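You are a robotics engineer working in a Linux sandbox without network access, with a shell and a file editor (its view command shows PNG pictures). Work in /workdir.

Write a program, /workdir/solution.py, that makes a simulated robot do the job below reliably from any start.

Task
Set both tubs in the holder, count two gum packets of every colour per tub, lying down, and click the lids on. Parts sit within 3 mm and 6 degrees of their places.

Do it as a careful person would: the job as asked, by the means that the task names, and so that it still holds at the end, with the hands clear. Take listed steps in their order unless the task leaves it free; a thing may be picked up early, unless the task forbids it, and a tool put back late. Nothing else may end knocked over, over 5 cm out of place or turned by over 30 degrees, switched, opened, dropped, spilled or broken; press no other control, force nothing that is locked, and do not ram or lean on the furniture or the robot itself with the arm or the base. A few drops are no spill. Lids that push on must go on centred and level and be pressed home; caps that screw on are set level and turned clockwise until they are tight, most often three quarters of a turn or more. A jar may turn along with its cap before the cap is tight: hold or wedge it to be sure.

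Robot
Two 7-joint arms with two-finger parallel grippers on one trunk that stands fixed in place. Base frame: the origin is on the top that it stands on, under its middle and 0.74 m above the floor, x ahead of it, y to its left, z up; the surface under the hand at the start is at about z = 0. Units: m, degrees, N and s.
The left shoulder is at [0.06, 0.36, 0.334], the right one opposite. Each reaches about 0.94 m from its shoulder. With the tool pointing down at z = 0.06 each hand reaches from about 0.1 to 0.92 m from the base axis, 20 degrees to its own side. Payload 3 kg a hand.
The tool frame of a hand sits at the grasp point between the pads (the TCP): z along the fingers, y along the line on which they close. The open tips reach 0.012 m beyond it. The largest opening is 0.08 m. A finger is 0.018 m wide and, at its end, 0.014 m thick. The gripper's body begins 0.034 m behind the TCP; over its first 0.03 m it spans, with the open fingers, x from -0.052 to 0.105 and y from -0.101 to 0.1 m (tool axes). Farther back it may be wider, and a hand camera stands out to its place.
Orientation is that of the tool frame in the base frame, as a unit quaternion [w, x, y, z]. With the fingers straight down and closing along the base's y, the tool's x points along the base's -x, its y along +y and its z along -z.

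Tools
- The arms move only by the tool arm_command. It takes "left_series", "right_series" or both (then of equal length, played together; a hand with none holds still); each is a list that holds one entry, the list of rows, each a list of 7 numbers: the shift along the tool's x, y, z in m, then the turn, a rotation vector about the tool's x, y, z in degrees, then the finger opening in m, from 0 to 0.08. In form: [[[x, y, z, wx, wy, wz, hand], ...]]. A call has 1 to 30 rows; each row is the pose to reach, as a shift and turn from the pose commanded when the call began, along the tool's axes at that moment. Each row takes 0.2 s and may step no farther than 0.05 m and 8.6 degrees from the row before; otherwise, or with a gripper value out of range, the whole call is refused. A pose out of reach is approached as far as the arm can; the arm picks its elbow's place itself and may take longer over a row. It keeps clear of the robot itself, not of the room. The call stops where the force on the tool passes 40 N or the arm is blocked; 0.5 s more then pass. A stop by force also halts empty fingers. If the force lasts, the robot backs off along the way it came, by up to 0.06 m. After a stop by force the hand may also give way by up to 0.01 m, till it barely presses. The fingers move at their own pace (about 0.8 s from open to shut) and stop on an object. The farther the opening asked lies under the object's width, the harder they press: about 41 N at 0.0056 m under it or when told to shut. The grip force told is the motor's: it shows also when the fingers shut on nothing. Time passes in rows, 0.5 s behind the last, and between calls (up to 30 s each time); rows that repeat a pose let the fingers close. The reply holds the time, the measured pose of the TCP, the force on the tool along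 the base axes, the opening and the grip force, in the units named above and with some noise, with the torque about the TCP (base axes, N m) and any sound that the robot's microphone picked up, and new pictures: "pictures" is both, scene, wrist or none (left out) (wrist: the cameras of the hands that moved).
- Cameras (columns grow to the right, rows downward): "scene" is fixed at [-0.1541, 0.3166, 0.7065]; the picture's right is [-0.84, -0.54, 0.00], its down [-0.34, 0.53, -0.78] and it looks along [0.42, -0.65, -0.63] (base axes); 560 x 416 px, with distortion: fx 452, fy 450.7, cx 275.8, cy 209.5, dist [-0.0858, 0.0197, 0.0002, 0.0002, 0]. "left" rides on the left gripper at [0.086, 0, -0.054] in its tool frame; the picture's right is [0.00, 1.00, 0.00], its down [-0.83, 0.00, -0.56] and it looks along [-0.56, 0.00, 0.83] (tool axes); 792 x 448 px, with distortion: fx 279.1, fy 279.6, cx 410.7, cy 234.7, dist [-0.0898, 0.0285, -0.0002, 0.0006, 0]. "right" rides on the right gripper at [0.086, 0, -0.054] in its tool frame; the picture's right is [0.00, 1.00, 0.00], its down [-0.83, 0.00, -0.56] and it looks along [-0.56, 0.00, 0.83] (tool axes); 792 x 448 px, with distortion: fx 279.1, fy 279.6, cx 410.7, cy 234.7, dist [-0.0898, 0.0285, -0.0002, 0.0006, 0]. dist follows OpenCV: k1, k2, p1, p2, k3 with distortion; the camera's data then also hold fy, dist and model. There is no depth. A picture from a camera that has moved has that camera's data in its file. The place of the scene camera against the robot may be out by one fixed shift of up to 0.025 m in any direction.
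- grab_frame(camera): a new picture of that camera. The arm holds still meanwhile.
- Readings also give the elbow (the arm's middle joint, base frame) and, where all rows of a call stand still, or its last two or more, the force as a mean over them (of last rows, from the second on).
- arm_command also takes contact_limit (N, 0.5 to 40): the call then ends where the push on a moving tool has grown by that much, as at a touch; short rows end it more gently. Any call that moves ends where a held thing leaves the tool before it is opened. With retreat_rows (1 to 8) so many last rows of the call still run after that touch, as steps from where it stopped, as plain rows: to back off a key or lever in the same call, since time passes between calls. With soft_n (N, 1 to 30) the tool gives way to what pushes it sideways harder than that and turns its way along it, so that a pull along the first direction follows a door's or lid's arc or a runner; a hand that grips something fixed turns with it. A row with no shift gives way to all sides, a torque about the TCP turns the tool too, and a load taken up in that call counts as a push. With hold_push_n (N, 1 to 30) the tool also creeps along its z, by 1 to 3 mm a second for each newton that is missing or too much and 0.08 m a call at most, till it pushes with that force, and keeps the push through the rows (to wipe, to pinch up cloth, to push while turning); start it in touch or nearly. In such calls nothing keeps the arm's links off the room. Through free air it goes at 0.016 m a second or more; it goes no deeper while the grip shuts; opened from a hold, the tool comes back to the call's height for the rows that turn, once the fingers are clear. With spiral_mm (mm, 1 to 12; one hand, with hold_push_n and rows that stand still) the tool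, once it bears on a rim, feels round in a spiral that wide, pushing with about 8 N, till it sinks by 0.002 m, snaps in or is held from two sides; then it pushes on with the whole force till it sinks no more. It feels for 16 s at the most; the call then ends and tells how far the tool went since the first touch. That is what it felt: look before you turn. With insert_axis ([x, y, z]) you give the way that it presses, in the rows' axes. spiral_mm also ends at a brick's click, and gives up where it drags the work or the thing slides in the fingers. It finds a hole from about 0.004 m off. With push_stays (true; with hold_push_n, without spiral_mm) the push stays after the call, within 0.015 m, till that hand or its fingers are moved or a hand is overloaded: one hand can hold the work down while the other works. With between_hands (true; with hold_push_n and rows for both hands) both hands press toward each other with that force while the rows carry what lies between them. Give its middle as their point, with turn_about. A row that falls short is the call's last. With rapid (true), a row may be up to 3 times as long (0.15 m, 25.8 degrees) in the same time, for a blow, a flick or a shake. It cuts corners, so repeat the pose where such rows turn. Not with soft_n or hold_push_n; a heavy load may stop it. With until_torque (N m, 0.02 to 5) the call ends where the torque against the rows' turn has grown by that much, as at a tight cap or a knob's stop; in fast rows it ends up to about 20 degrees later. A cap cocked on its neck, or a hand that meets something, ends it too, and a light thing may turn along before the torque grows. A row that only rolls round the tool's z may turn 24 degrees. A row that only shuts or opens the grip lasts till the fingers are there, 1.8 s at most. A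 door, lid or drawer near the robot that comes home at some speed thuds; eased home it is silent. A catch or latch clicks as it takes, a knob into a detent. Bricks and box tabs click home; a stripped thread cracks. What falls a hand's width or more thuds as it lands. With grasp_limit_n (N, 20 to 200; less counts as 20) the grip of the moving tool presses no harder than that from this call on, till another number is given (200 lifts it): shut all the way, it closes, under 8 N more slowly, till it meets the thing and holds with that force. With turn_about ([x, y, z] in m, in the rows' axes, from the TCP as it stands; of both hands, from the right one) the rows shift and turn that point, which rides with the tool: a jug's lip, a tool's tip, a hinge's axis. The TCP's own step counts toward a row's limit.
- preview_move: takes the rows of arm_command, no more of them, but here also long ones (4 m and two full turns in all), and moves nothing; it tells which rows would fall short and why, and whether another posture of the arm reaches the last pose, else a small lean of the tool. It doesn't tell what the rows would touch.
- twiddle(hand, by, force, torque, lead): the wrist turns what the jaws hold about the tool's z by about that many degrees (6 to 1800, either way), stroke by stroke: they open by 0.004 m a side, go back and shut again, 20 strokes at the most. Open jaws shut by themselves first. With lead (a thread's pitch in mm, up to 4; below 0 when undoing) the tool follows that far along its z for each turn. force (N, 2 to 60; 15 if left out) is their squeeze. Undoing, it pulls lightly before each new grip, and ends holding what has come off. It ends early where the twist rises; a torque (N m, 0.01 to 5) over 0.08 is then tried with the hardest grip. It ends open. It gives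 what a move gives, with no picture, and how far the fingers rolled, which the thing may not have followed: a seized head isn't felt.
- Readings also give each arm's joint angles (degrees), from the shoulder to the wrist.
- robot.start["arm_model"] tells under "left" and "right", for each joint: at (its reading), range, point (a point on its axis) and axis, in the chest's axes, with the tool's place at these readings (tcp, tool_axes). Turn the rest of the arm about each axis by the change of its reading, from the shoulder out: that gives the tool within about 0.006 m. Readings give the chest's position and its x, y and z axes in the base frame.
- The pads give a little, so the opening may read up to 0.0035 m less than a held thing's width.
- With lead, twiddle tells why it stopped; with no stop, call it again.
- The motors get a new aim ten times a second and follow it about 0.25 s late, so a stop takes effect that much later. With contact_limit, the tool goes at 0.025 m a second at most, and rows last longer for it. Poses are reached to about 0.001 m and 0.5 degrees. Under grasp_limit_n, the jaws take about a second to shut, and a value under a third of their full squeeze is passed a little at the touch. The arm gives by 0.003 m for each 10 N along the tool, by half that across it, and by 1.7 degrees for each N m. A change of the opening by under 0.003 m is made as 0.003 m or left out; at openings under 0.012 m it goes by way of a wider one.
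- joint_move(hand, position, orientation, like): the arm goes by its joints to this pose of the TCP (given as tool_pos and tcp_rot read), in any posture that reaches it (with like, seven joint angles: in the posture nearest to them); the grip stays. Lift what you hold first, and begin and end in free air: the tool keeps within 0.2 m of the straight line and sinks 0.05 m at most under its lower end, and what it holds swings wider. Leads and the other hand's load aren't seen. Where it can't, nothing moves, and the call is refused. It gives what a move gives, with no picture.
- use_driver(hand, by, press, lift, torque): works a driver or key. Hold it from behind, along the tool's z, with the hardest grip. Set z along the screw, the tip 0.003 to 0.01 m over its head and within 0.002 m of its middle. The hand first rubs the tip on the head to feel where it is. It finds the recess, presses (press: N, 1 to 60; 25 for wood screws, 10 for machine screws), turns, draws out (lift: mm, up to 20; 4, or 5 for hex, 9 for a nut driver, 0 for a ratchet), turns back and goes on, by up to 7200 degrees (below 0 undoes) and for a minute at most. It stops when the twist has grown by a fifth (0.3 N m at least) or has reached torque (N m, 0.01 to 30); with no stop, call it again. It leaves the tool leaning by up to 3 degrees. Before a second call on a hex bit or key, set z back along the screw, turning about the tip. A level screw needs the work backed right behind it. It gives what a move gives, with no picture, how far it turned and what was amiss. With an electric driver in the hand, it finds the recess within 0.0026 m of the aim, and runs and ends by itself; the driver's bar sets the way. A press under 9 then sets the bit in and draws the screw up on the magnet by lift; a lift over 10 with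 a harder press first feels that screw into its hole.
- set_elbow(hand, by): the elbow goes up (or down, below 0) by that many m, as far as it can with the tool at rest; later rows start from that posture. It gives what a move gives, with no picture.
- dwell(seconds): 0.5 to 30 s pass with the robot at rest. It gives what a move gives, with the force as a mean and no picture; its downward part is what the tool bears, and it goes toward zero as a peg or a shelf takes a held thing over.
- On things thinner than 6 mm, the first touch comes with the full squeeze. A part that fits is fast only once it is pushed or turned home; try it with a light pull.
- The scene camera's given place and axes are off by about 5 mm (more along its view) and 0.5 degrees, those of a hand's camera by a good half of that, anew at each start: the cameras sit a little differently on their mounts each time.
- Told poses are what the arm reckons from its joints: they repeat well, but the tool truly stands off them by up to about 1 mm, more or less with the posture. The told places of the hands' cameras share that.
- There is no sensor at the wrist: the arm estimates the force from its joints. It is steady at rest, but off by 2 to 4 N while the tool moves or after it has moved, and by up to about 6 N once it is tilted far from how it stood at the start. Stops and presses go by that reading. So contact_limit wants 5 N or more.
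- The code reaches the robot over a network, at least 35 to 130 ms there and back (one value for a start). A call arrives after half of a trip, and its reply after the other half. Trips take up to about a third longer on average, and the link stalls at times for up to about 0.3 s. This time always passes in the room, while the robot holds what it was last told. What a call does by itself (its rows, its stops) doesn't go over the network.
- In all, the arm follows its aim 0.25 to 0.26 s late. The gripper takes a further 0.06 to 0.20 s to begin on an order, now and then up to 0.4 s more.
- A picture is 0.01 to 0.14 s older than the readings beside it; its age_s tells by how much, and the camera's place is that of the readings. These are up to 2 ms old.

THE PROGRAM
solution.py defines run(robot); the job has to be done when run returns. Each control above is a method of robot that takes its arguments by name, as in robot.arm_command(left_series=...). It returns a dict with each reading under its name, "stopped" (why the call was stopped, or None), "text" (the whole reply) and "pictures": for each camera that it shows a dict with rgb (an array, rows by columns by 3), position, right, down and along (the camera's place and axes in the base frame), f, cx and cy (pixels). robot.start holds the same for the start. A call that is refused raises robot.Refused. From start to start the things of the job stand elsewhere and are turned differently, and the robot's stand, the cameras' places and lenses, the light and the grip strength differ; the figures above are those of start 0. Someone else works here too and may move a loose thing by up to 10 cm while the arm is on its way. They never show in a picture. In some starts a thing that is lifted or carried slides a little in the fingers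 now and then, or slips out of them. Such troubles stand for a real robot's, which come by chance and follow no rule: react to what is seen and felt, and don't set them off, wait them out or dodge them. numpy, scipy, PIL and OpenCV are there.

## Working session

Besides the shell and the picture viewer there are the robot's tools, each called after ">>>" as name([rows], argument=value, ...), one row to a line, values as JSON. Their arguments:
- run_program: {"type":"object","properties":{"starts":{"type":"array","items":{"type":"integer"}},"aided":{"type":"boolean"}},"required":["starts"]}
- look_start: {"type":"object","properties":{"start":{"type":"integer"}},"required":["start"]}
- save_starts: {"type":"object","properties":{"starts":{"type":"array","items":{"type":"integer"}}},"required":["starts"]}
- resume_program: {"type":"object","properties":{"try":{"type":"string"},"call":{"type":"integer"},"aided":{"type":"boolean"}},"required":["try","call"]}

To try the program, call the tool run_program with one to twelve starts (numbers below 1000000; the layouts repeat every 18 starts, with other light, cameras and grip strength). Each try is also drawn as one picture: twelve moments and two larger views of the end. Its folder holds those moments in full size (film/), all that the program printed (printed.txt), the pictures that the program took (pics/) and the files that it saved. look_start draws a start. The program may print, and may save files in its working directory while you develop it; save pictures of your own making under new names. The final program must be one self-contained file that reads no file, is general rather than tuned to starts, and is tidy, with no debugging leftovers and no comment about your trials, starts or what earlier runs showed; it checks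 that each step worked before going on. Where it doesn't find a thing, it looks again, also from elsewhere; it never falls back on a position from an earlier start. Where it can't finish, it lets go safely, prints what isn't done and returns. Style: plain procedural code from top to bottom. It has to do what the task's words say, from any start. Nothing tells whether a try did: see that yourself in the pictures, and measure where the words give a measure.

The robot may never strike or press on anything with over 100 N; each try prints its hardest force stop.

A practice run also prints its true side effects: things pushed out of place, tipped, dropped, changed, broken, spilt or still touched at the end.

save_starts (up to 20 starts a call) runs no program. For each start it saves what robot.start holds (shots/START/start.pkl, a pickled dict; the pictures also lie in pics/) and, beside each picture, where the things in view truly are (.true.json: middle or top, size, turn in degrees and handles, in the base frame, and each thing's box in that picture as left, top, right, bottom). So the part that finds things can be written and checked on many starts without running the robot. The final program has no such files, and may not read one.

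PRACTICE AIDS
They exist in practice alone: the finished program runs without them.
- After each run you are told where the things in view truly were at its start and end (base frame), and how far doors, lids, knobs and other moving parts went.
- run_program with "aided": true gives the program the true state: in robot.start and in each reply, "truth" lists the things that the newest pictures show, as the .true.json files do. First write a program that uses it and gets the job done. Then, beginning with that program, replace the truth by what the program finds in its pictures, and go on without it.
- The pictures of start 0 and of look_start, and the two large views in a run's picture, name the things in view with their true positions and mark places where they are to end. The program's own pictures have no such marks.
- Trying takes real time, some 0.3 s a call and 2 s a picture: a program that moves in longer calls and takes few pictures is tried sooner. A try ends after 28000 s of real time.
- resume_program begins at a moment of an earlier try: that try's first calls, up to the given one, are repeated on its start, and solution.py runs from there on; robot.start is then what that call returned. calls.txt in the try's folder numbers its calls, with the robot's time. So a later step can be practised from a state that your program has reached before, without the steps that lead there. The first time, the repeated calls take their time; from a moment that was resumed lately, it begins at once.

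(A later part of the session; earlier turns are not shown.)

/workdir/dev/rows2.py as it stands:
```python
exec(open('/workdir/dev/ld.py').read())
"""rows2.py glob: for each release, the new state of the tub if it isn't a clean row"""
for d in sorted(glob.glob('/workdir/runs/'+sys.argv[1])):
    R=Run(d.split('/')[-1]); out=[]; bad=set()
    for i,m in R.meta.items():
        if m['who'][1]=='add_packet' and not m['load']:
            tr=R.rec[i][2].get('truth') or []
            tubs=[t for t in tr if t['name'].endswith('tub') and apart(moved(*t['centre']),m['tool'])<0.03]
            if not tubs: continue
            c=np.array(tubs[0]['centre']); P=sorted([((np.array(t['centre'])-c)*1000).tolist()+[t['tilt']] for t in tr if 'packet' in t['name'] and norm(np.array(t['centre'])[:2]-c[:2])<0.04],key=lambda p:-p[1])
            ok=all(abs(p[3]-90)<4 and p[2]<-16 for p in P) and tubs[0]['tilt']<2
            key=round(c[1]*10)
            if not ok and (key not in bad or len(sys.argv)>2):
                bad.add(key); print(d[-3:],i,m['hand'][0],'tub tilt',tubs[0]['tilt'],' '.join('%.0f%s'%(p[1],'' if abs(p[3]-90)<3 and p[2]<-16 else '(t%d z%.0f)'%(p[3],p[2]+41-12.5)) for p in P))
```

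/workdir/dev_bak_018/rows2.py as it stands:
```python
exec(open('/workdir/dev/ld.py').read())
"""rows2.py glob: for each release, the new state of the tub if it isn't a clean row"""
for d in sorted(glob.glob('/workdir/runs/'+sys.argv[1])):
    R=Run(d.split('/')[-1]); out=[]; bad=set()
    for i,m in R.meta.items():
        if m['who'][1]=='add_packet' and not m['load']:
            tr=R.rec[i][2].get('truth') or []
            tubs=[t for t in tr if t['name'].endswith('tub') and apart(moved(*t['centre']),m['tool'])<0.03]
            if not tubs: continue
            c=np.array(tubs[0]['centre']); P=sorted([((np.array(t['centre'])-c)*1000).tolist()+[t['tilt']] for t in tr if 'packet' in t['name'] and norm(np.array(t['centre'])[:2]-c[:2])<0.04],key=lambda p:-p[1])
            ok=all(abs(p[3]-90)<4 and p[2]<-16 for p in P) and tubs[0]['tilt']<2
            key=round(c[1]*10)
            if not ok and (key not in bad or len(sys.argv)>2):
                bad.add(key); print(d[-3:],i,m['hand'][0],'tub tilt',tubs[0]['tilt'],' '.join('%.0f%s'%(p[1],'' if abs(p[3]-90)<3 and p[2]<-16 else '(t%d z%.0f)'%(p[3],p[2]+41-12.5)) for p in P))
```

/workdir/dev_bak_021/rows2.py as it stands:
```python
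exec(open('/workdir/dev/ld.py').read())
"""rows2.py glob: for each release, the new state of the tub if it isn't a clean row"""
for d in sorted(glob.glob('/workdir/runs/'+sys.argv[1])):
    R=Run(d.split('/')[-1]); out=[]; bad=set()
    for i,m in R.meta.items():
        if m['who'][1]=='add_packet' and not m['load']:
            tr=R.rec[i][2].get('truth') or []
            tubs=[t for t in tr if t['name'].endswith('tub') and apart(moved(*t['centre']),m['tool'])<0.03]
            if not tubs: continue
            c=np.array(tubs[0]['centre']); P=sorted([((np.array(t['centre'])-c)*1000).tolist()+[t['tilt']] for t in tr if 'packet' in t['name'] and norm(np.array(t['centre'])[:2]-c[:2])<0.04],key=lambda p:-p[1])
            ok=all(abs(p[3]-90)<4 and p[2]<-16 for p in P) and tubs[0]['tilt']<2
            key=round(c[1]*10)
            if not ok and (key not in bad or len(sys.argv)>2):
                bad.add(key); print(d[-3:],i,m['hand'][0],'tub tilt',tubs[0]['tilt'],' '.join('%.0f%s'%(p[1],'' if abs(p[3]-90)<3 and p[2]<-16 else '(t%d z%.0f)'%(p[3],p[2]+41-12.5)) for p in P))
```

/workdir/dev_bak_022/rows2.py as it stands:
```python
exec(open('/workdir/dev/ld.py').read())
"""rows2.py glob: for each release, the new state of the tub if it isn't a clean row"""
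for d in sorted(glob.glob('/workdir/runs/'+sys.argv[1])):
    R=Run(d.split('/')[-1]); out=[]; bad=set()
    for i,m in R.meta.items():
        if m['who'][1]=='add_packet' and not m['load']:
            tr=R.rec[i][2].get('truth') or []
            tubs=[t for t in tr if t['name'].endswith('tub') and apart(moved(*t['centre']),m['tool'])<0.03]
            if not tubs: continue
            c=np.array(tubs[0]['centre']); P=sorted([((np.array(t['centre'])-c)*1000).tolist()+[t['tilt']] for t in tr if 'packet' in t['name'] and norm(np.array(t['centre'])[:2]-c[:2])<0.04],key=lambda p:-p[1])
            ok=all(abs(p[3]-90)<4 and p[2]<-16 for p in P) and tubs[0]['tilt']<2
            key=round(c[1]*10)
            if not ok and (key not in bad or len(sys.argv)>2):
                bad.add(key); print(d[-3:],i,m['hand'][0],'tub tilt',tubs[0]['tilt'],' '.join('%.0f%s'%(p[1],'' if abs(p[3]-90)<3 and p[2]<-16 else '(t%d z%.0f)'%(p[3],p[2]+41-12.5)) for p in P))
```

```bash
cd /workdir; sed -n 371,710p dev/job.py; cat dev/debug.py
```

```text
        lose(thing)


def touch_down(hand, tool, lift):
    """Lowers the hand till the fingertips touch, as they are to at this pose; then lifts it by so much."""
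    go(hand, moved(z=0.012) @ tool, step=0.006, rest=1, contact_limit=8)
    if glide(hand, moved(z=-0.008) @ tool, step=0.002, contact_limit=6) or ARMS[hand]["tool"][2, 3] > tool[2, 3] + 0.005:
        raise Setback("the fingertips did not touch as planned")
    glide(hand, moved(z=lift) @ ARMS[hand]["aim"])


def take(way):
    thing, hand, grip = way["thing"], way["hand"], way["grip"]
    tool = come_down(way)
    if grip["sink"]:
        touch_down(hand, moved(z=-grip["sink"]) @ tool, 0.001)
    else:
        go(hand, moved(z=0.022) @ tool, tool, step=0.006, rest=1, contact_limit=8)
    shut(hand, thing, grip)
    ARMS[hand]["load"] = {"thing": thing, "hold": grip["hold"], "width": grip["width"]}
    thing.update(pose=None, on=None, failed=[])
    go(hand, moved(z=0.012) @ tool, step=0.006)
    rise(hand, max(HOVER, tool[2, 3] + 0.05))


def bring_over(hand, goal):
    """Carries the load to above the goal; gives the pose that it is to take there, as this arm reckons."""
    arm, load = ARMS[hand], ARMS[hand]["load"]
    for _ in range(4):
        way, barred = plan_put(hand, load["thing"], load["hold"], goal), len(arm["barred"])
        if not np.isfinite(way["cost"]):
            break
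        try:
            travel(hand, way["joints"])
        except Setback:
            if len(arm["barred"]) > barred and arm["load"]:
                continue
            raise
        return arm["offset"] @ goal["pose"] @ frame("z", way["turn"])
    raise Setback(f"the {load['thing']['kind']} can't be brought to its place")


def set_down(hand, pose, opening):
    """Puts the load on the bare table, and sees how it has come to lie."""
    thing, hold = ARMS[hand]["load"]["thing"], ARMS[hand]["load"]["hold"]
    tool = bring_over(hand, on_table(pose, opening)) @ inv(hold)
    go(hand, moved(z=0.04) @ tool)
    lower(hand, tool, 6)
    let_go(hand, opening)
    thing.update(pose=None, near=pose)
    rise(hand)
    find_again(thing)


def shift(way):
    """Moves a thing to another place on the table."""
    thing, hand, grip = way["thing"], way["hand"], way["grip"]
    if not slides(thing):
        take(way)
        set_down(hand, way["to"], grip["opening"])
        return
    tool = come_down(way)
    touch_down(hand, tool, 0.001 if grip["width"] else -0.0025)
    start, end, level = thing["pose"], way["to"] @ grip["tool"], ARMS[hand]["aim"]
    if grip["width"]:
        shut(hand, thing, grip)
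    glide(hand, moved(z=level[2, 3] - end[2, 3]) @ end, step=0.004 if grip["width"] else 0.002, rest=1, contact_limit=20)
    glide(hand, opening=grip["opening"])
    place(thing, ARMS[hand]["tool"] @ inv(tool) @ start)
    settle(thing)
    rise(hand)
    refit(thing, [look(hand)])
    thing["slid"] = thing.get("slid", np.eye(4)) @ inv(start) @ thing["pose"]
    if apart(thing["pose"], way["to"]) < 0.01:
        thing["failed"] = []


def unload():
    """Sets whatever the hands hold on a free place of the table."""
    for hand, arm in ARMS.items():
        if arm["load"]:
            thing, hold, opening = arm["load"]["thing"], arm["load"]["hold"], min(arm["load"]["width"] + 0.02, 0.08)
            spot = resting_place(hand, thing, hold, opening, resting_poses(thing, LIES.get(thing["kind"], [frame()]), arm["tool"]))
            if spot is None:
                raise Setback(f"there is no place for the {thing['kind']}")
            set_down(hand, spot, opening)


def fetch(kinds, goals):
    """Takes a thing of the first of these kinds that can be brought to one of the goals, first moving it if it is hard to get at."""
    for kind in dict.fromkeys(kinds):
        for _ in range(5):
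            things = [thing for thing in things_of(kind) if "goal" not in thing]
            way = plan_delivery(things, goals, EASY)
            easing = None if way else next(filter(None, (plan_easing(thing, goals) for thing in things)), None)
            if not easing:
                break
            shift(easing)
        way = way or plan_delivery([thing for thing in things_of(kind) if "goal" not in thing], goals, HARD)
        if way:
            take(way)
            return way["hand"], way["thing"], way["goal"]
    for thing in THINGS:
        thing["failed"] = []
    raise Setback(f"no {kinds[0]} can be reached")


def keep_trying(step, *details):
    """Does a step. After a setback the hands come clear and get free, what has strayed is found, and the step starts anew."""
    for attempt in range(7):
        try:
            for hand in HANDS if attempt else ():
                rise(hand, HOVER + 0.01)
            unload()
            for thing in [thing for thing in THINGS if thing["pose"] is None]:
                find_again(thing)
            step(*details)
            return True
        except Setback as setback:
            print("Setback:", setback)
    return False


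# ---------------------------------------------------------------- the steps of the job

def seat_tub():
    holder, = things_of("holder")
    filled = [tub["goal"]["pocket"] for tub in things_of("tub") if "goal" in tub]
    goals = [{"pose": holder["pose"] @ POCKETS[k], "pocket": k, "touches": [holder], "opening": 0.08, "hover": 0.15} for k in (0, 1) if k not in filled]
    hand, tub, goal = fetch(["tub"], goals)
    tool = bring_over(hand, goal) @ inv(ARMS[hand]["load"]["hold"])
    look(hand)
    lift = 0.045
    for along, across in POCKET_TRIES:
        target = moved(*goal["pose"][:3, :2] @ (along, across) / 1000) @ tool
        go(hand, moved(z=lift) @ target, rest=2)
        height = lower(hand, target)
        if not 0.004 < height < 0.016:
            break
        lift = height + 0.008
        go(hand, moved(z=0.008) @ ARMS[hand]["aim"])
    if height > 0.004:
        raise Setback("the tub does not go into its pocket")
    let_go(hand, 0.08)
    tub.update(pose=goal["pose"], goal=goal, packets=[], row=0)
    rise(hand, 0.16)
    look(hand)


def missing(tub):
    """The colours that the tub still lacks, in the order in which they go in."""
    colours = list(FILLING)
    for colour in tub["packets"]:
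        if colour in colours:
            colours.remove(colour)
    return colours


def pass_rim(hand, above, below, shifts):
    shift = feel_down(hand, above, below, shifts)
    if shift is None:
        raise Setback("the packet does not go into the tub")
    return shift


def join_row(hand, tub, tool):
    """Lowers a packet into the tub on its long edge, and with it pushes those that are there along to make the row."""
    def aside(along=0.0, across=0.0, up=0.0):
        """A shift in mm. The hand leans as it goes along, which keeps the fingers off the rim."""
        return middle @ frame("y", -SWING * along, np.array([along, across, up]) / 1000) @ inv(middle)

    arm, middle = ARMS[hand], ARMS[hand]["offset"] @ tub["pose"] @ moved(z=PACKET_LIFT)
    tool = aside(up=10 * norm(tool[:2, 2])) @ tool
    guess, *strokes = STROKES[tub["row"]]
    entry = clear_entry(look(hand), arm["offset"] @ tub["pose"], guess) if tub["row"] else guess
    past_rim = pass_rim(hand, aside(entry, 0, 64) @ tool, aside(entry, 0, 42) @ tool, [aside(0, mm) for mm in (0, 2.5, -2.5, 5, -5)])
    glide(hand, past_rim @ aside(entry, 0, 20) @ tool, step=0.005, rest=1, contact_limit=8)
    tool = moved(*(arm["aim"] - arm["tool"])[:2, 3]) @ past_rim @ tool
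    entries = [aside(mm) for mm in entry + np.array([0, 1.5, -1.5, 3, -3, 5, -5, 8, -8]) if abs(mm) < 9]
    if feel_down(hand, moved(z=max(arm["aim"][2, 3] - tool[2, 3], 0.018)) @ tool, tool, entries) is not None:
        for stroke in strokes:
            glide(hand, aside(stroke) @ tool, step=0.003, contact_limit=12)
        side = np.clip(difference(middle, arm["aim"] @ inv(tool) @ middle)[0], -5.3, 5.3)
        glide(hand, aside(side) @ tool, aside(side, 0, 2) @ tool, step=0.003, rest=1, contact_limit=12)
        tub["row"] += 1


def lay_on_top(hand, tub, tool):
    """Lowers a packet that is held flat onto those that are in the tub."""
    shifts = [moved(*tub["pose"][:3, 1] * mm / 1000) for mm in (0, 3, -3, 6, -6, 9, -9)]
    past_rim = pass_rim(hand, moved(z=0.064) @ tool, moved(z=0.042) @ tool, shifts)
    glide(hand, past_rim @ moved(z=0.025) @ tool, step=0.003, rest=1, contact_limit=8)


def add_packet(tub):
    """Brings the tub the next packet that it lacks. Those that have fallen flat go in last."""
    if not missing(tub):
        return
    goal = {"pose": tub["pose"] @ frame("z", 90, (0, 0, PACKET_LIFT)), "touches": things_of("holder", "tub"), "opening": 0.012, "hover": 0.125}
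    hand, packet, goal = fetch(missing(tub) + ["flat " + colour for colour in missing(tub)], [goal])
    arm, load = ARMS[hand], ARMS[hand]["load"]
    tool = bring_over(hand, goal) @ inv(load["hold"])
    (lay_on_top if packet["kind"] in FLAT else join_row)(hand, tub, tool)
    let_go(hand, load["width"] + 0.004)
    THINGS[:] = [thing for thing in THINGS if thing is not packet]
    tub["packets"].append(colour_of(packet))
    go(hand, moved(z=0.012) @ arm["aim"], moved(z=0.125 - tool[2, 3]) @ tool, step=0.02)
    look(hand, 0.028)


def measure_hold(hand):
    """Sees how far the lid has slid and tipped between the pads; gives its pose in the hand."""
    view, hold = look(hand), ARMS[hand]["load"]["hold"]
    pose, support = fit_outline([view], view["tool"] @ hold, MODELS["lid"]["outlines"], (8, 0.5, 2, 0, 3, 0), (16, 8, 4, 2))
    return hold @ nudge(difference(view["tool"] @ hold, pose) * (1, 0, 0, 0, 1, 0)) if support > 0.3 else hold


def press_home(hand):
    """Presses down in small steps till there is a click or the push is firm; tells whether it clicked."""
    for _ in range(8):
        if clicked() or ARMS[hand]["force"][2] > 18:
            break
        glide(hand, moved(z=-0.0015) @ ARMS[hand]["aim"], rest=2)
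    return clicked()


def press_lid(hand, seat):
    """Presses on the middle of a lid with the shut fingertips; tells whether it is home."""
    tips = moved(*seat[:3, 3] + (0, 0, 0.0275) - ARMS[hand]["aim"][:3, 3]) @ ARMS[hand]["aim"]
    go(hand, moved(z=0.02) @ tips, opening=0, rest=5)
    glide(hand, moved(z=-0.004) @ tips, step=0.002, contact_limit=5)
    return press_home(hand) or ARMS[hand]["tool"][2, 3] < tips[2, 3] + 0.002


def put_lid(goals):
    """Sets a lid on a tub and pushes it in as far as the hand that holds it can; also tells whether it clicked."""
    hand, lid, goal = fetch(["lid"], goals)
    seat = bring_over(hand, goal)
    tool = seat @ inv(measure_hold(hand))
    for along in (0, 0.003, -0.003):
        target = moved(*seat[:3, 0] * along) @ tool
        go(hand, moved(z=0.018) @ target, rest=2)
        glide(hand, moved(z=-0.002) @ target, step=0.002, contact_limit=6)
        home = clicked() or ARMS[hand]["tool"][2, 3] < tool[2, 3] + 0.004 and press_home(hand)
        if not home and ARMS[hand]["tool"][2, 3] > tool[2, 3] + 0.002:
            feel_round(hand, 16, 4)
            home = clicked()
        if home or ARMS[hand]["tool"][2, 3] < tool[2, 3] + 0.002:
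            let_go(hand, 0.08)
            lid["pose"] = goal["pose"]
            go(hand, moved(z=0.04) @ tool)
            return hand, lid, goal, home
        go(hand, moved(z=0.014) @ ARMS[hand]["aim"])
    raise Setback("the lid does not go on")


def reach_resting_lid(goals):
    """Brings a hand over a lid that lies in its seat already, if there is one."""
    for lid, goal in ((lid, goal) for lid in things_of("lid") for goal in goals if "goal" not in lid):
        change = difference(goal["pose"], turned_like(lid["pose"], goal["pose"]))
        way = norm(change[:3]) < 5 and norm(change[3:]) < 5 and plan_pick(lid, plain_grips("lid"), HARD, lambda hand, grip: 0)
        if way:
            travel(way["hand"], way["joints"])
            return way["hand"], lid, goal, False
    return None


def close_tub():
    tubs = [tub for tub in things_of("tub") if not missing(tub) and not tub.get("closed")]
    goals = [{"pose": tub["pose"] @ LID_ON_TUB, "tub": tub, "touches": things_of("holder", "tub"), "opening": 0.08, "hover": 0.135} for tub in tubs]
    covered = [goal for goal in goals for lid in things_of("lid") if apart(lid["pose"], goal["pose"]) < 0.02]
    hand, lid, goal, home = reach_resting_lid(goals) or put_lid(covered or goals)
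    home = press_lid(hand, ARMS[hand]["offset"] @ goal["pose"]) or home
    rise(hand, 0.15)
    look(hand, 0.08)
    if not home:
        lose(lid)
    lid.update(pose=goal["pose"], goal=goal)
    goal["tub"]["closed"] = True


def tidy_rack(rack):
    """Slides a rack back that had to be moved far."""
    for _ in range(4):
        home = rack["pose"] @ inv(rack.get("slid", np.eye(4)))
        change = difference(home, rack["pose"])
        if norm(change[:3]) < 40 and norm(change[3:]) < 24:
            return
        way = next(filter(None, (plan_shift(rack, pose) for pose in between(rack["pose"], home, 4)[:0:-1])), None)
        if way:
            shift(way)
    raise Setback("a rack can't be slid back")


def do_job():
    """Gives what could not be done."""
    for hand, arm in ARMS.items():
        x, _, z = arm["aim"][:3, 3]
        raised = moved(z=max(0.42 - z, 0)) @ arm["aim"]
        glide(hand, raised, moved(x=min(0.48 - x, 0)) @ raised)
    FIXED[:] = [wall_at(0.6), (moved(0.6, 0, 0.14), np.array([0.35, 2, 0.14]))]
    if not keep_trying(find_everything):
        return ["the parts were not all found; nothing is packed"]
    if not (keep_trying(seat_tub) and keep_trying(seat_tub)):
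        return ["a tub is not in the holder; nothing is packed"]
    for tub in things_of("tub"):
        while missing(tub) and keep_trying(add_packet, tub):
            pass
    undone = [f"a {colour} packet is missing from a tub" for tub in things_of("tub") for colour in missing(tub)]
    undone += ["a lid is not on" for tub in things_of("tub") if missing(tub) or not keep_trying(close_tub)]
    return undone + ["a rack is out of place" for rack in things_of("rack") if not keep_trying(tidy_rack, rack)]


def come_clear(hand):
    """Opens the hand and lifts it. What it still holds is first lowered on to whatever is under it."""
    arm = ARMS[hand]
    if arm["load"]:
        THINGS[:], arm["load"] = all_but(), None
        glide(hand, moved(z=0.012 - arm["aim"][2, 3]) @ arm["aim"], step=0.005, contact_limit=6)
    let_go(hand, 0.08)
    rise(hand)


def run(robot):
    LINK["robot"] = robot
    note(robot.start)
    undone = do_job()
    keep_trying(unload)
    for hand in HANDS:
        come_clear(hand)
    for hand in HANDS:
        keep_trying(travel, hand, PARKED)
    print("Not done: " + "; ".join(undone) if undone else "Both tubs are filled and closed.")


# ================================================================ development only
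import pickle, time, sys, os, traceback
_LOG = open("log.txt", "w"); _REC = open("rec.pkl", "wb"); _VIEWS = open("views.pkl", "wb")
_D = {"calls": 0, "pics": 0, "truth": None, "t0": time.time(), "setbacks": []}
np.set_printoptions(precision=4, suppress=True, linewidth=200)
def log(*a): print(*a, file=_LOG, flush=True)
def _p(T):
    if T is None: return "None"
    return "(%.4f %.4f %.4f y%.1f)" % (*T[:3, 3], np.degrees(np.arctan2(T[1, 0], T[0, 0])) % 180)
def _true(kind, T):
    key = "packet" if kind in PACKETS else kind
    c = [t for t in _D["truth"] or [] if key in t["name"].split()[-1]]
    if not c or T is None: return ""
    mid = apply(T, (0, 0, MODELS[kind]["size"][2] / 2))
    t = min(c, key=lambda t: norm(mid - t["centre"]))
    return "err[%.1f %.1f %.1f mm %.1f deg tilt %s]" % (*((mid - t["centre"]) * 1000), (np.degrees(np.arctan2(T[1, 0], T[0, 0])) - t["yaw"] + 90) % 180 - 90, t.get("tilt"))
class _Proxy:
    def __init__(s, r): s.r = r; s.Refused = r.Refused; s.start = r.start; s.keep("start", {}, r.start)
    def keep(s, name, kw, r):
        r = dict(r); pics = r.get("pictures") or {}
        r["pictures"] = {k: {**p, "rgb": cv2.imencode(".png", p["rgb"])[1]} for k, p in pics.items()}
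        pickle.dump((name, kw, r), _REC); _REC.flush()
        if pics and r.get("truth"): _D["truth"] = r["truth"]
    def __getattr__(s, name):
        def call(**kw):
            f = sys._getframe(1); who = []
            while f and len(who) < 2:
                if f.f_code.co_name not in ("glide", "go", "call", "wrapped", "look", "<genexpr>", "<listcomp>"): who.append(f.f_code.co_name)
                f = f.f_back
            _D["calls"] += 1
            try: r = getattr(s.r, name)(**kw)
            except s.Refused as e:
                log(_D["calls"], name, "REFUSED", *((kw["hand"], np.round(kw["position"], 3), np.round(kw["like"]).tolist()) if name == "joint_move" else (e,))); pickle.dump((name, kw, str(e)), _REC); raise
            s.keep(name, kw, r)
            h = kw.get("hand") or ("left" if "left_series" in kw else "right")
            extra = {k[:40]: str(v)[:90] for k, v in r.items() if k not in ("text", "t", "pictures", "truth", "stopped", "chest position", "chest axes", "head pan, tilt") and not k.startswith(("left_", "right_", "stopped", "left joints allow", "right joints allow"))}
            off = "" if name != "joint_move" else "like-off %.0f" % abs(np.array(kw["like"]) - r[h + "_joint angles"]).max()
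            log(_D["calls"], "t%.0f" % r["t"], "<".join(who), name[:5], h[0], r[h + "_tool_pos"], "F", r[h + "_ft_force"], "op", r[h + "_opening"],
                np.round(r[h + "_joint angles"]).astype(int).tolist(), off, ("STOP " + r["stopped"][:110]) if r["stopped"] else "", extra or "")
            return r
        return call
def _wrap(name, after=None, before=None):
    f = globals()[name]
    def wrapped(*a, **k):
        t = time.process_time(); b = before and before(*a, **k); r = f(*a, **k)
        if after: after(r, time.process_time() - t, b, *a, **k)
        return r
    globals()[name] = wrapped
def _snap(v, dt, b, hand, *a):
    _D["pics"] += 1; v["id"] = _D["calls"]
    load = ARMS[hand]["load"]; f = sys._getframe(2); who = []
    while f and len(who) < 5: who.append(f.f_code.co_name); f = f.f_back
    pickle.dump({"id": v["id"], "hand": hand, "tool": v["tool"], "opening": v["opening"], "who": who, "mount": dict(MOUNT), "table": dict(TABLE_TONE), "fixed": list(FIXED),
                 "things": [{"kind": t["kind"], "pose": t["pose"], "on": bool(t.get("on")), "packets": list(t.get("packets", []))} for t in THINGS],
                 "load": load and {"kind": load["thing"]["kind"], "hold": load["hold"]}}, _VIEWS); _VIEWS.flush()
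    if "close_tub" in who[:4] and "find_again" not in who and _D["truth"]: log("     lids", [(t["name"][-3:], t["centre"], t["yaw"], t.get("tilt")) for t in _D["truth"] if t["name"][-3:] in ("lid", "tub") and norm(np.array(t["centre"][:2]) - v["tool"][:2, 3]) < 0.05])
    if "add_packet" in who[:3] and not load and "find_again" not in who and "come_down" not in who and _D["truth"]:
        for tub in things_of("tub"):
            I = inv(tub["pose"]); P = [(apply(I, t["centre"]) * 1000, t) for t in _D["truth"] if "packet" in t["name"]]
            log("     in tub", sorted((round(p[0]), round(p[1]), round(p[2]), round((t["yaw"] - np.degrees(np.arctan2(I[0, 1], I[0, 0]))) % 180 - 90), t.get("tilt")) for p, t in P if abs(p[0]) < 40 and abs(p[1]) < 30 and p[2] < 70))
    if load and _D["truth"]: log("     hold", _true(load["thing"]["kind"], v["tool"] @ load["hold"]))
_wrap("snap", _snap)
_wrap("fit_outline", lambda r, *a, **k: _D.__setitem__("sup", _D.get("sup", []) + [round(r[1], 2)]))
def _refit(r, dt, b, thing, views, *a, **k):
    log("     refit", thing["kind"], r, _D["sup"], _p(thing["pose"]), "moved %.1f" % (1000 * apart(b, thing["pose"])), _true(thing["kind"], thing["pose"]), "%.1fs" % dt)
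_wrap("refit", _refit, lambda thing, *a, **k: (_D.__setitem__("sup", []), thing["pose"])[1])
def _way(w): return w and (w["thing"]["kind"], _p(w["thing"]["pose"]), w["name"], round(w["cost"], 1), _p(w.get("to")))
_wrap("come_down", None, lambda w: log("== come_down", _way(w)))
_wrap("make_out", lambda r, dt, *a: log("== made out", r and (r["kind"], _p(r["pose"]), "up", r["pose"][2, :3].round(2), round(r["sure"], 2), _true(r["kind"], r["pose"])), "%.0fs" % dt))
_wrap("plan_easing", lambda r, dt, *a: log("== easing", _way(r), "%.0fs" % dt))
_wrap("plan_route", lambda r, dt, *a: (dt > 1.5 or r is None) and log("     route", r and len(r), "%.1fs" % dt, ARMS[a[1]]["joints"], a[2]))
_wrap("tune", lambda r, dt, b, hand, holder: log("== tune", hand, b, "->", difference(np.eye(4), MOUNT[hand]), _p(ARMS[hand]["offset"] @ holder["pose"]), "%.1fs" % dt), lambda hand, holder: difference(np.eye(4), MOUNT[hand]))
_wrap("find_everything", lambda *a: [log("  ", t["kind"], _p(t["pose"]), round(t.get("sure", 0), 2)) for t in THINGS])
for _n in ("seat_tub", "add_packet", "close_tub", "find_again", "set_down", "tidy_rack"):
    _wrap(_n, None, lambda *a, n=_n: log("=====", n, *[x for x in a if isinstance(x, str)]))
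_wrap("clear_entry", lambda r, dt, b, v, p, g: log("     entry %.1f -> %.1f" % (g, r)))
_wrap("measure_hold", lambda r, dt, b, hand: log("     lid hold", difference(ARMS[hand]["load"]["hold"], r), _D["sup"], _true("lid", ARMS[hand]["tool"] @ r)), lambda hand: _D.__setitem__("sup", []))
_print = print
def print(*a, **k):
    if k: return _print(*a, **k)
    _print("!!!!!", *a, file=_LOG, flush=True)
    if a[0] == "Setback:":
        _D["setbacks"].append("%d %s" % (_D["calls"], a[1]))
        if len(_D["setbacks"]) > MAX_SETBACKS: raise KeyboardInterrupt
    else: _print(*a)
MAX_SETBACKS = 14
_run = run
def run(robot):
    try: _run(_Proxy(robot))
    except BaseException:
        log(traceback.format_exc()); _print(traceback.format_exc()[-300:])
    _print("calls", _D["calls"], "pics", _D["pics"], "real %.0fs cpu %.0fs" % (time.time() - _D["t0"], time.process_time()), "setbacks", len(_D["setbacks"]), _D["setbacks"][:4])
```

```bash
cd /workdir; ls runs | tail -14; python3 dev/rows2.py 'runs/023*' | cut -c1-220; dev/lg 023_start203 86 106 230
```

```text
022_start190
022_start191
023_start198
023_start200
023_start203
023_start204
023_start205
023_start206
023_start207
023_start210
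023_start211
023_start213
023_start214
023_start215
86 t174 hop<travel joint l [0.2628, -0.3648, 0.1396] F [0.7, 0.6, -0.9] op 0.0796 [49, 58, 40, 70, -37, 65, -99] like-off 1  
87 t175 snap<come_down l [0.2628, -0.3648, 0.1398] F [1.1, 0.5, -1.8] op 0.0281 [48, 58, 40, 70, -37, 65, -99]   
     refit rack True [0.82] (0.2355 -0.2904 0.0000 y80.3) moved 0.8  0.0s
     refit green True [0.89] (0.2623 -0.3649 0.0085 y170.2) moved 0.0 err[1.3 0.1 0.0 mm 0.2 deg tilt 90] 0.0s
88 t177 come_down<take l [0.2622, -0.3651, 0.0695] F [1.6, -1.0, -1.3] op 0.0281 [50, 64, 38, 69, -39, 60, -99]   
89 t178 snap<come_down l [0.2625, -0.3646, 0.0689] F [1.1, -1.4, -2.2] op 0.0281 [50, 64, 37, 69, -39, 60, -99]   
     refit green True [0.59] (0.2623 -0.3648 0.0085 y171.2) moved 0.1 err[1.3 0.2 0.0 mm 1.2 deg tilt 90] 0.0s
90 t180 take<fetch l [0.2622, -0.3659, 0.0356] F [0.4, -1.1, 1.4] op 0.0281 [52, 67, 36, 67, -40, 57, -97]   
91 t181 shut<take l [0.2622, -0.3659, 0.0357] F [0.4, -0.9, 1.8] op 0.0069 [52, 67, 36, 67, -40, 57, -97]   
92 t182 take<fetch l [0.2619, -0.3656, 0.047] F [1.4, 0.4, -1.3] op 0.0069 [51, 66, 36, 68, -40, 58, -97]   
93 t183 rise<take l [0.2613, -0.3654, 0.1397] F [0.4, -1.0, -1.9] op 0.0069 [49, 57, 39, 70, -36, 64, -98]   
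94 t186 hop<travel joint l [0.3391, -0.0829, 0.1749] F [0.5, -0.5, -1.3] op 0.0069 [44, 10, 14, 132, -4, 38, -120] like-off 1  
95 t187 hop<travel joint l [0.2693, -0.0831, 0.1249] F [3.1, 0.6, -0.5] op 0.0069 [52, 12, 12, 140, -5, 29, -112] like-off 2  
96 t188 feel_down<pass_rim l [0.2709, -0.078, 0.1114] F [1.0, 1.5, -1.1] op 0.0069 [52, 14, 11, 139, -7, 29, -110]   
97 t190 feel_down<pass_rim l [0.2703, -0.0777, 0.0899] F [1.9, 0.7, -1.2] op 0.0069 [53, 17, 11, 139, -9, 26, -109]   
98 t192 join_row<add_packet l [0.2706, -0.0774, 0.067] F [1.3, -1.0, 1.5] op 0.0069 [53, 20, 10, 138, -11, 23, -107]   
99 t193 feel_down<join_row l [0.2706, -0.0792, 0.0674] F [1.3, -0.8, -0.6] op 0.0069 [53, 20, 10, 138, -11, 24, -107]   
100 t194 feel_down<join_row l [0.2711, -0.0781, 0.0473] F [1.1, -0.8, 0.2] op 0.0069 [54, 24, 9, 138, -12, 21, -106]   
101 t196 join_row<add_packet l [0.2712, -0.0782, 0.0494] F [0.8, -0.1, -0.9] op 0.0069 [54, 23, 9, 138, -12, 21, -106]   
102 t197 let_go<add_packet l [0.2712, -0.0782, 0.0494] F [0.8, -0.1, -0.9] op 0.0119 [54, 23, 9, 138, -12, 21, -106]   
103 t198 add_packet<keep_trying l [0.2703, -0.0821, 0.125] F [2.3, -1.1, -1.5] op 0.0119 [50, 12, 14, 140, -6, 29, -111]   
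104 t200 snap<add_packet l [0.2706, -0.0822, 0.125] F [2.2, -0.6, -1.2] op 0.0279 [50, 12, 14, 139, -6, 29, -111]   
     in tub [(26, 0, 8, 0, 0)]
     in tub []
===== add_packet
== come_down ('green', '(0.2088 -0.2158 0.0085 y170.3)', ('left', (0.028, 180, 0, -6, 0.0, 0.0), 0), (3.5), 'None')
105 t206 hop<travel joint l [0.2092, -0.2163, 0.1406] F [0.4, 1.0, -0.1] op 0.0279 [64, 26, 12, 113, -10, 48, 73] like-off 1  
106 t207 snap<come_down l [0.2092, -0.2162, 0.1405] F [0.4, 1.0, 0.0] op 0.0279 [64, 26, 12, 113, -10, 48, 73]   
     refit rack True [0.83] (0.2348 -0.2903 0.0000 y80.4) moved 0.8  0.0s
     refit green True [0.87] (0.2077 -0.2163 0.0085 y170.4) moved 0.5 err[-0.3 -1.3 0.0 mm 0.4 deg tilt 90] 0.0s
```

```bash
cd /workdir; dev/lg 023_start210 86 106 230; dev/lg 023_start215 270 288 230
```

```text
86 t170 hop<travel joint l [0.266, -0.4304, 0.1392] F [1.0, 0.5, -2.6] op 0.0797 [48, 72, 54, 56, -54, 63, -88] like-off 3  
87 t172 snap<come_down l [0.2662, -0.4304, 0.14] F [0.5, -1.0, -0.5] op 0.0286 [48, 72, 54, 56, -54, 63, -88]   
     refit rack True [0.9] (0.2258 -0.3617 0.0000 y89.9) moved 2.1  0.0s
     refit green True [0.59] (0.2646 -0.4311 0.0085 y180.0) moved 0.3 err[-0.4 -0.1 0.0 mm 1.0 deg tilt 90] 0.0s
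88 t173 come_down<take l [0.2642, -0.431, 0.0695] F [0.2, -0.1, -0.9] op 0.0286 [51, 78, 51, 53, -55, 58, -88]   
89 t174 snap<come_down l [0.2646, -0.4307, 0.0695] F [0.1, -0.2, -1.2] op 0.0286 [50, 78, 51, 53, -55, 58, -88]   
     refit green True [0.53] (0.2646 -0.4310 0.0085 y2.3) moved 0.0 err[-0.4 -0.0 0.0 mm 3.3 deg tilt 90] 0.0s
90 t176 take<fetch l [0.2645, -0.4314, 0.0347] F [1.0, 0.3, -1.7] op 0.0286 [53, 81, 49, 49, -54, 56, -86]   
91 t178 shut<take l [0.2647, -0.4313, 0.035] F [0.3, 1.8, 1.7] op 0.0072 [53, 81, 49, 49, -54, 56, -86]   
92 t179 take<fetch l [0.2653, -0.4311, 0.0468] F [0.3, -1.2, -1.6] op 0.0072 [52, 80, 49, 50, -54, 56, -86]   
93 t180 rise<take l [0.2655, -0.4306, 0.1395] F [1.7, 0.1, -1.3] op 0.0072 [49, 72, 54, 55, -54, 63, -85]   
94 t182 hop<travel joint l [0.2941, -0.3271, 0.171] F [0.6, -0.4, -2.0] op 0.0072 [42, 46, 38, 84, -31, 56, -105] like-off 1  
95 t184 hop<travel joint l [0.3206, -0.1309, 0.1252] F [-0.6, -1.7, -1.2] op 0.0072 [51, 20, 11, 126, -7, 34, -113] like-off 2  
96 t185 feel_down<pass_rim l [0.3202, -0.1273, 0.1111] F [-0.5, -1.6, -1.8] op 0.0072 [51, 22, 10, 126, -8, 35, -111]   
97 t186 feel_down<pass_rim l [0.3208, -0.1275, 0.0894] F [1.1, -2.5, -2.3] op 0.0072 [52, 25, 10, 125, -10, 32, -110]   
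98 t188 join_row<add_packet l [0.3205, -0.1279, 0.0679] F [0.3, 0.1, -1.1] op 0.007 [52, 28, 10, 125, -11, 30, -109]   
99 t189 feel_down<join_row l [0.3203, -0.1288, 0.0677] F [0.2, -0.6, -1.4] op 0.007 [52, 28, 10, 124, -11, 30, -109]   
100 t191 feel_down<join_row l [0.3197, -0.1285, 0.0476] F [0.8, -0.2, 0.1] op 0.007 [52, 30, 9, 124, -12, 28, -109]   
101 t192 join_row<add_packet l [0.3199, -0.1283, 0.0493] F [-0.4, -0.2, 0.5] op 0.007 [52, 30, 9, 124, -12, 28, -109]   
102 t193 let_go<add_packet l [0.3199, -0.1283, 0.0492] F [-0.4, -0.2, 0.5] op 0.012 [52, 30, 9, 124, -12, 28, -109]   
103 t195 add_packet<keep_trying l [0.3201, -0.1325, 0.1242] F [0.1, -0.8, -1.8] op 0.012 [49, 20, 13, 126, -8, 35, -111]   
104 t196 snap<add_packet l [0.3201, -0.1326, 0.1243] F [1.4, -0.2, -2.5] op 0.0281 [49, 20, 13, 126, -8, 34, -112]   
     in tub [(15, -1, 8, -3, 0)]
     in tub []
===== add_packet
== easing ('rack', '(0.2258 -0.3617 0.0000 y89.9)', ('left', (0.06, 180, 0, 0, -0.084, 0.039), 0), (3.3), '(0.2588 -0.3617 0.0000 y89.9)') 2s
== come_down ('rack', '(0.2258 -0.3617 0.0000 y89.9)', ('left', (0.06, 180, 0, 0, -0.084, 0.039), 0), (3.3), '(0.2588 -0.3617 0.0000 y89.9)')
105 t202 hop<travel joint l [0.2644, -0.2781, 0.1402] F [1.5, -2.3, -1.7] op 0.0281 [61, 35, 12, 99, -10, 47, -192] like-off 3  
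106 t203 snap<come_down l [0.2644, -0.2781, 0.14] F [1.4, -2.4, -1.7] op 0.06 [61, 35, 12, 99, -10, 47, -192]   
     refit rack True [0.61, 0.29] (0.2284 -0.3662 0.0000 y90.7) moved 5.1  0.2s
270 t497 snap<come_down l [0.2784, -0.2617, 0.1406] F [0.1, -1.0, 0.4] op 0.0276 [59, 33, 13, 102, -10, 46, -95]   
     refit rack True [0.54, 0.54, 0.23, 0.38, 0.61] (0.3209 -0.2792 0.0000 y98.6) moved 0.6  0.2s
     refit green True [0.84] (0.2788 -0.2613 0.0085 y8.7) moved 1.0 err[1.8 -0.3 0.0 mm 0.7 deg tilt 90] 0.0s
271 t499 come_down<take l [0.2788, -0.2618, 0.0682] F [-0.9, -1.1, -1.0] op 0.0276 [60, 41, 12, 101, -12, 39, -93]   
272 t500 snap<come_down l [0.2789, -0.2614, 0.0681] F [-1.0, -1.4, -0.7] op 0.0276 [59, 41, 12, 101, -12, 39, -93]   
     refit green True [0.58] (0.2788 -0.2614 0.0085 y9.9) moved 0.1 err[1.8 -0.4 0.0 mm 1.9 deg tilt 90] 0.0s
273 t502 take<fetch l [0.279, -0.2619, 0.0354] F [0.1, -1.4, 1.0] op 0.0276 [60, 45, 11, 100, -13, 37, -92]   
274 t503 shut<take l [0.279, -0.2619, 0.0357] F [0.0, -1.0, 1.8] op 0.0067 [60, 45, 11, 100, -13, 37, -92]   
275 t504 take<fetch l [0.2787, -0.2616, 0.0475] F [0.2, -1.9, -0.8] op 0.0067 [60, 43, 12, 100, -13, 38, -92]   
276 t506 rise<take l [0.2785, -0.2616, 0.1404] F [0.0, -2.1, -1.5] op 0.0067 [59, 33, 13, 102, -10, 46, -94]   
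277 t508 hop<travel joint l [0.3219, 0.023, 0.1247] F [-0.6, -2.2, 0.1] op 0.0067 [45, 4, 7, 151, -1, 25, -127] like-off 2  
278 t509 feel_down<pass_rim l [0.3198, 0.0262, 0.1114] F [-0.6, -1.3, 1.7] op 0.0067 [45, 6, 7, 151, -5, 25, -124]   
279 t511 feel_down<pass_rim l [0.3196, 0.0266, 0.0891] F [0.2, -1.2, 1.0] op 0.0067 [45, 10, 6, 151, -7, 21, -122]   
280 t513 join_row<add_packet l [0.3198, 0.0262, 0.0678] F [0.2, -0.3, 0.8] op 0.0067 [46, 13, 6, 150, -9, 18, -120]   
281 t514 feel_down<join_row l [0.3189, 0.0258, 0.0678] F [0.0, -0.8, 1.0] op 0.0067 [46, 13, 6, 150, -9, 18, -120]   
282 t516 feel_down<join_row l [0.3193, 0.0262, 0.0474] F [0.3, -1.2, 0.8] op 0.0067 [46, 17, 4, 150, -11, 15, -119]   
283 t517 join_row<add_packet l [0.3191, 0.0264, 0.0494] F [0.3, -1.3, 0.4] op 0.0067 [46, 17, 5, 150, -10, 15, -119]   
284 t518 let_go<add_packet l [0.3192, 0.0263, 0.0493] F [0.4, -1.3, -0.3] op 0.0118 [46, 17, 4, 150, -10, 15, -119]   
285 t520 add_packet<keep_trying l [0.3194, 0.0224, 0.1253] F [-0.4, -1.4, -0.3] op 0.0118 [42, 3, 10, 152, -1, 25, -126]   
286 t521 snap<add_packet l [0.3195, 0.0223, 0.1253] F [-0.4, -1.8, -0.1] op 0.0278 [42, 3, 10, 152, -1, 25, -126]   
     in tub [(-14, 3, 15, -1, 90), (-3, 0, 15, -1, 90), (8, 1, 15, 0, 90), (16, 3, 15, 0, 90), (24, 0, 15, 0, 90), (32, 1, 15, 0, 90)]
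     in tub [(19, 3, 8, 0, 0)]
===== add_packet
== come_down ('green', '(0.2927 -0.3533 0.0085 y8.6)', ('left', (0.028, 180, 0, 0, 0.0, 0.0), 0), (1.6), 'None')
287 t524 hop<travel joint l [0.2929, -0.3533, 0.1396] F [0.4, -0.2, 0.7] op 0.0278 [59, 51, 18, 72, -16, 60, -92] like-off 0  
288 t525 snap<come_down l [0.2929, -0.3533, 0.1398] F [0.3, -0.3, 0.7] op 0.0278 [59, 51, 18, 72, -16, 60, -92]   
     refit rack True [0.67, 0.68, 0.33, 0.1, 0.37, 0.23, 0.11, 0.57] (0.3205 -0.2788 0.0000 y98.4) moved 0.6  0.2s
     refit green True [0.86] (0.2919 -0.3524 0.0085 y8.4) moved 0.3 err[1.9 0.6 0.0 mm 0.4 deg tilt 90] 0.0s
```

```bash
cd /workdir; cat dev/rows2.py; cat dev/ld.py; ls runs | sed -E 's/_start.*//' | sort | uniq -c
```

```text
exec(open('/workdir/dev/ld.py').read())
"""rows2.py glob: for each release, the new state of the tub if it isn't a clean row"""
for d in sorted(glob.glob('/workdir/runs/'+sys.argv[1])):
    R=Run(d.split('/')[-1]); out=[]; bad=set()
    for i,m in R.meta.items():
        if m['who'][1]=='add_packet' and not m['load']:
            tr=R.rec[i][2].get('truth') or []
            tubs=[t for t in tr if t['name'].endswith('tub') and apart(moved(*t['centre']),m['tool'])<0.03]
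            if not tubs: continue
            c=np.array(tubs[0]['centre']); P=sorted([((np.array(t['centre'])-c)*1000).tolist()+[t['tilt']] for t in tr if 'packet' in t['name'] and norm(np.array(t['centre'])[:2]-c[:2])<0.04],key=lambda p:-p[1])
            ok=all(abs(p[3]-90)<4 and p[2]<-16 for p in P) and tubs[0]['tilt']<2
            key=round(c[1]*10)
            if not ok and (key not in bad or len(sys.argv)>2):
                bad.add(key); print(d[-3:],i,m['hand'][0],'tub tilt',tubs[0]['tilt'],' '.join('%.0f%s'%(p[1],'' if abs(p[3]-90)<3 and p[2]<-16 else '(t%d z%.0f)'%(p[3],p[2]+41-12.5)) for p in P))
import sys,warnings,time,os; sys.path.insert(0,'/workdir/dev')
from u import load,proj,ray,ortho,survey,truth,shots,show,mont,pickle,glob,json
for f in ('head','geo','kin1','see','plan','job'):
    if os.path.exists(f'/workdir/dev/{f}.py'): exec(compile(open(f'/workdir/dev/{f}.py').read(),f'/workdir/dev/{f}.py','exec'))
np.set_printoptions(precision=3,suppress=True,linewidth=170)
def sviews(i):
    out=[]
    for h,p,pos,q,j in pickle.load(open(glob.glob(f'/workdir/runs/00[45]_start{i}/log.pkl')[0],'rb')):
        T=moved(*pos); T[:3,:3]=Rotation.from_quat([*q[1:],q[0]]).as_matrix(); v=make_view(h,p,T,0.08); v['rgb']=p['rgb']; out.append(v)
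    for h in HANDS: calibrate(h,out)
    return [without_hand(v) for v in out]
def xyy(T): return '(%.4f %.4f %5.1f)'%(T[0,3],T[1,3],np.degrees(np.arctan2(T[1,0],T[0,0]))%180)
def pic(v):
    im=v['rgb'][:,:,::-1].copy(); im[np.isnan(v['tone'][...,0])]//=2; return im
def draw(im,v,T,shape,col=(0,255,0),s=1):
    P=apply(T,shape); h=cv2.convexHull(bearings(v,P).astype(np.float32),returnPoints=False)[:,0]
    Q=np.concatenate([np.linspace(P[i],P[j],10) for i,j in zip(h,np.roll(h,-1))])
    cv2.polylines(im,[(((pixels(v,Q)+.5)*s-.5)*8).astype(np.int32)],True,col,1,cv2.LINE_AA,3)
def stream(f):
    with open(f,'rb') as h:
        while True:
            try: yield pickle.load(h)
            except EOFError: return
class Run:
    def __init__(s,name):
        s.dir=glob.glob(f'/workdir/runs/{name}')[0]; s.rec=list(stream(s.dir+'/rec.pkl')); s.meta={m['id']:m for m in stream(s.dir+'/views.pkl')}
        last=s.meta[max(s.meta)]; s.mount,s.table=last['mount'],last['table']
    def view(s,i,mask=True):
        m=s.meta[i]; r=s.rec[i][2]; p=dict(r['pictures'][m['hand']]); p['rgb']=cv2.imdecode(p['rgb'],1)
        UNBENT.clear(); MOUNT.update(s.mount); TABLE_TONE.update(s.table)
        v=make_view(m['hand'],p,m['tool'],m['opening']); v=bare(v) if mask else v
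        v.update(rgb=p['rgb'],truth=r.get('truth'),meta=m,id=i); return v
    def ids(s,*who): return [i for i,m in s.meta.items() if all(w in m['who'] for w in who)]
    def show(s,ids,out='v/a.png',cols=3,scale=0.7,crop=None,things=False):
        ims=[]
        for i in ids:
            v=s.view(i); im=v['rgb'][:,:,::-1].copy()
            if crop: x0,y0,x1,y1=crop
            else: x0,y0,x1,y1=0,0,792,448
            im=cv2.resize(im,None,fx=scale,fy=scale,interpolation=cv2.INTER_CUBIC if scale>1 else cv2.INTER_AREA)
            if things:
                L=v['meta']['load']
                for t in v['meta']['things']+([{'kind':L['kind'],'pose':v['tool']@L['hold']}] if L else []):
                    if t['pose'] is not None and apart(t['pose'],v['tool'])<0.25: draw(im,v,t['pose'],MODELS[t['kind']]['outlines'][0][0],s=scale)
            im=im[int(y0*scale):int(y1*scale),int(x0*scale):int(x1*scale)].copy()
            cv2.putText(im,str(i),(5,15),0,0.5,(0,255,255),1); ims.append(im)
        mont(ims,out,cols)
def tpose(t):
    if 'packet' in t['name']: return frame('z',t['yaw'],(*t['centre'][:2],t['centre'][2]-0.0105))
    return frame('z',t['yaw'],(*t['centre'][:2],t['centre'][2]-0.033))
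def zoom(v,centre,half,s,shapes=(),label=''):
    c=pixels(v,centre).astype(int); im=cv2.resize(v['rgb'][:,:,::-1],None,fx=s,fy=s,interpolation=cv2.INTER_CUBIC)
    for T,shape,col in shapes: draw(im,v,T,shape,col,s)
    im=cv2.copyMakeBorder(im,*[half*s]*4,cv2.BORDER_CONSTANT); c=c.clip(0,(791,447))
    im=im[c[1]*s:(c[1]+2*half)*s,c[0]*s:(c[0]+2*half)*s].copy(); cv2.putText(im,f"{v['id']} {label}",(5,15),0,0.5,(0,255,255),1); return im
      1 002
      1 003
      9 004
      9 005
      1 006
      1 007
      6 008
      3 009
      3 010
      3 011
      6 012
      2 013
     12 014
      2 015
     12 016
      4 017
     12 018
      6 019
      8 020
     12 021
     12 022
     12 023
```

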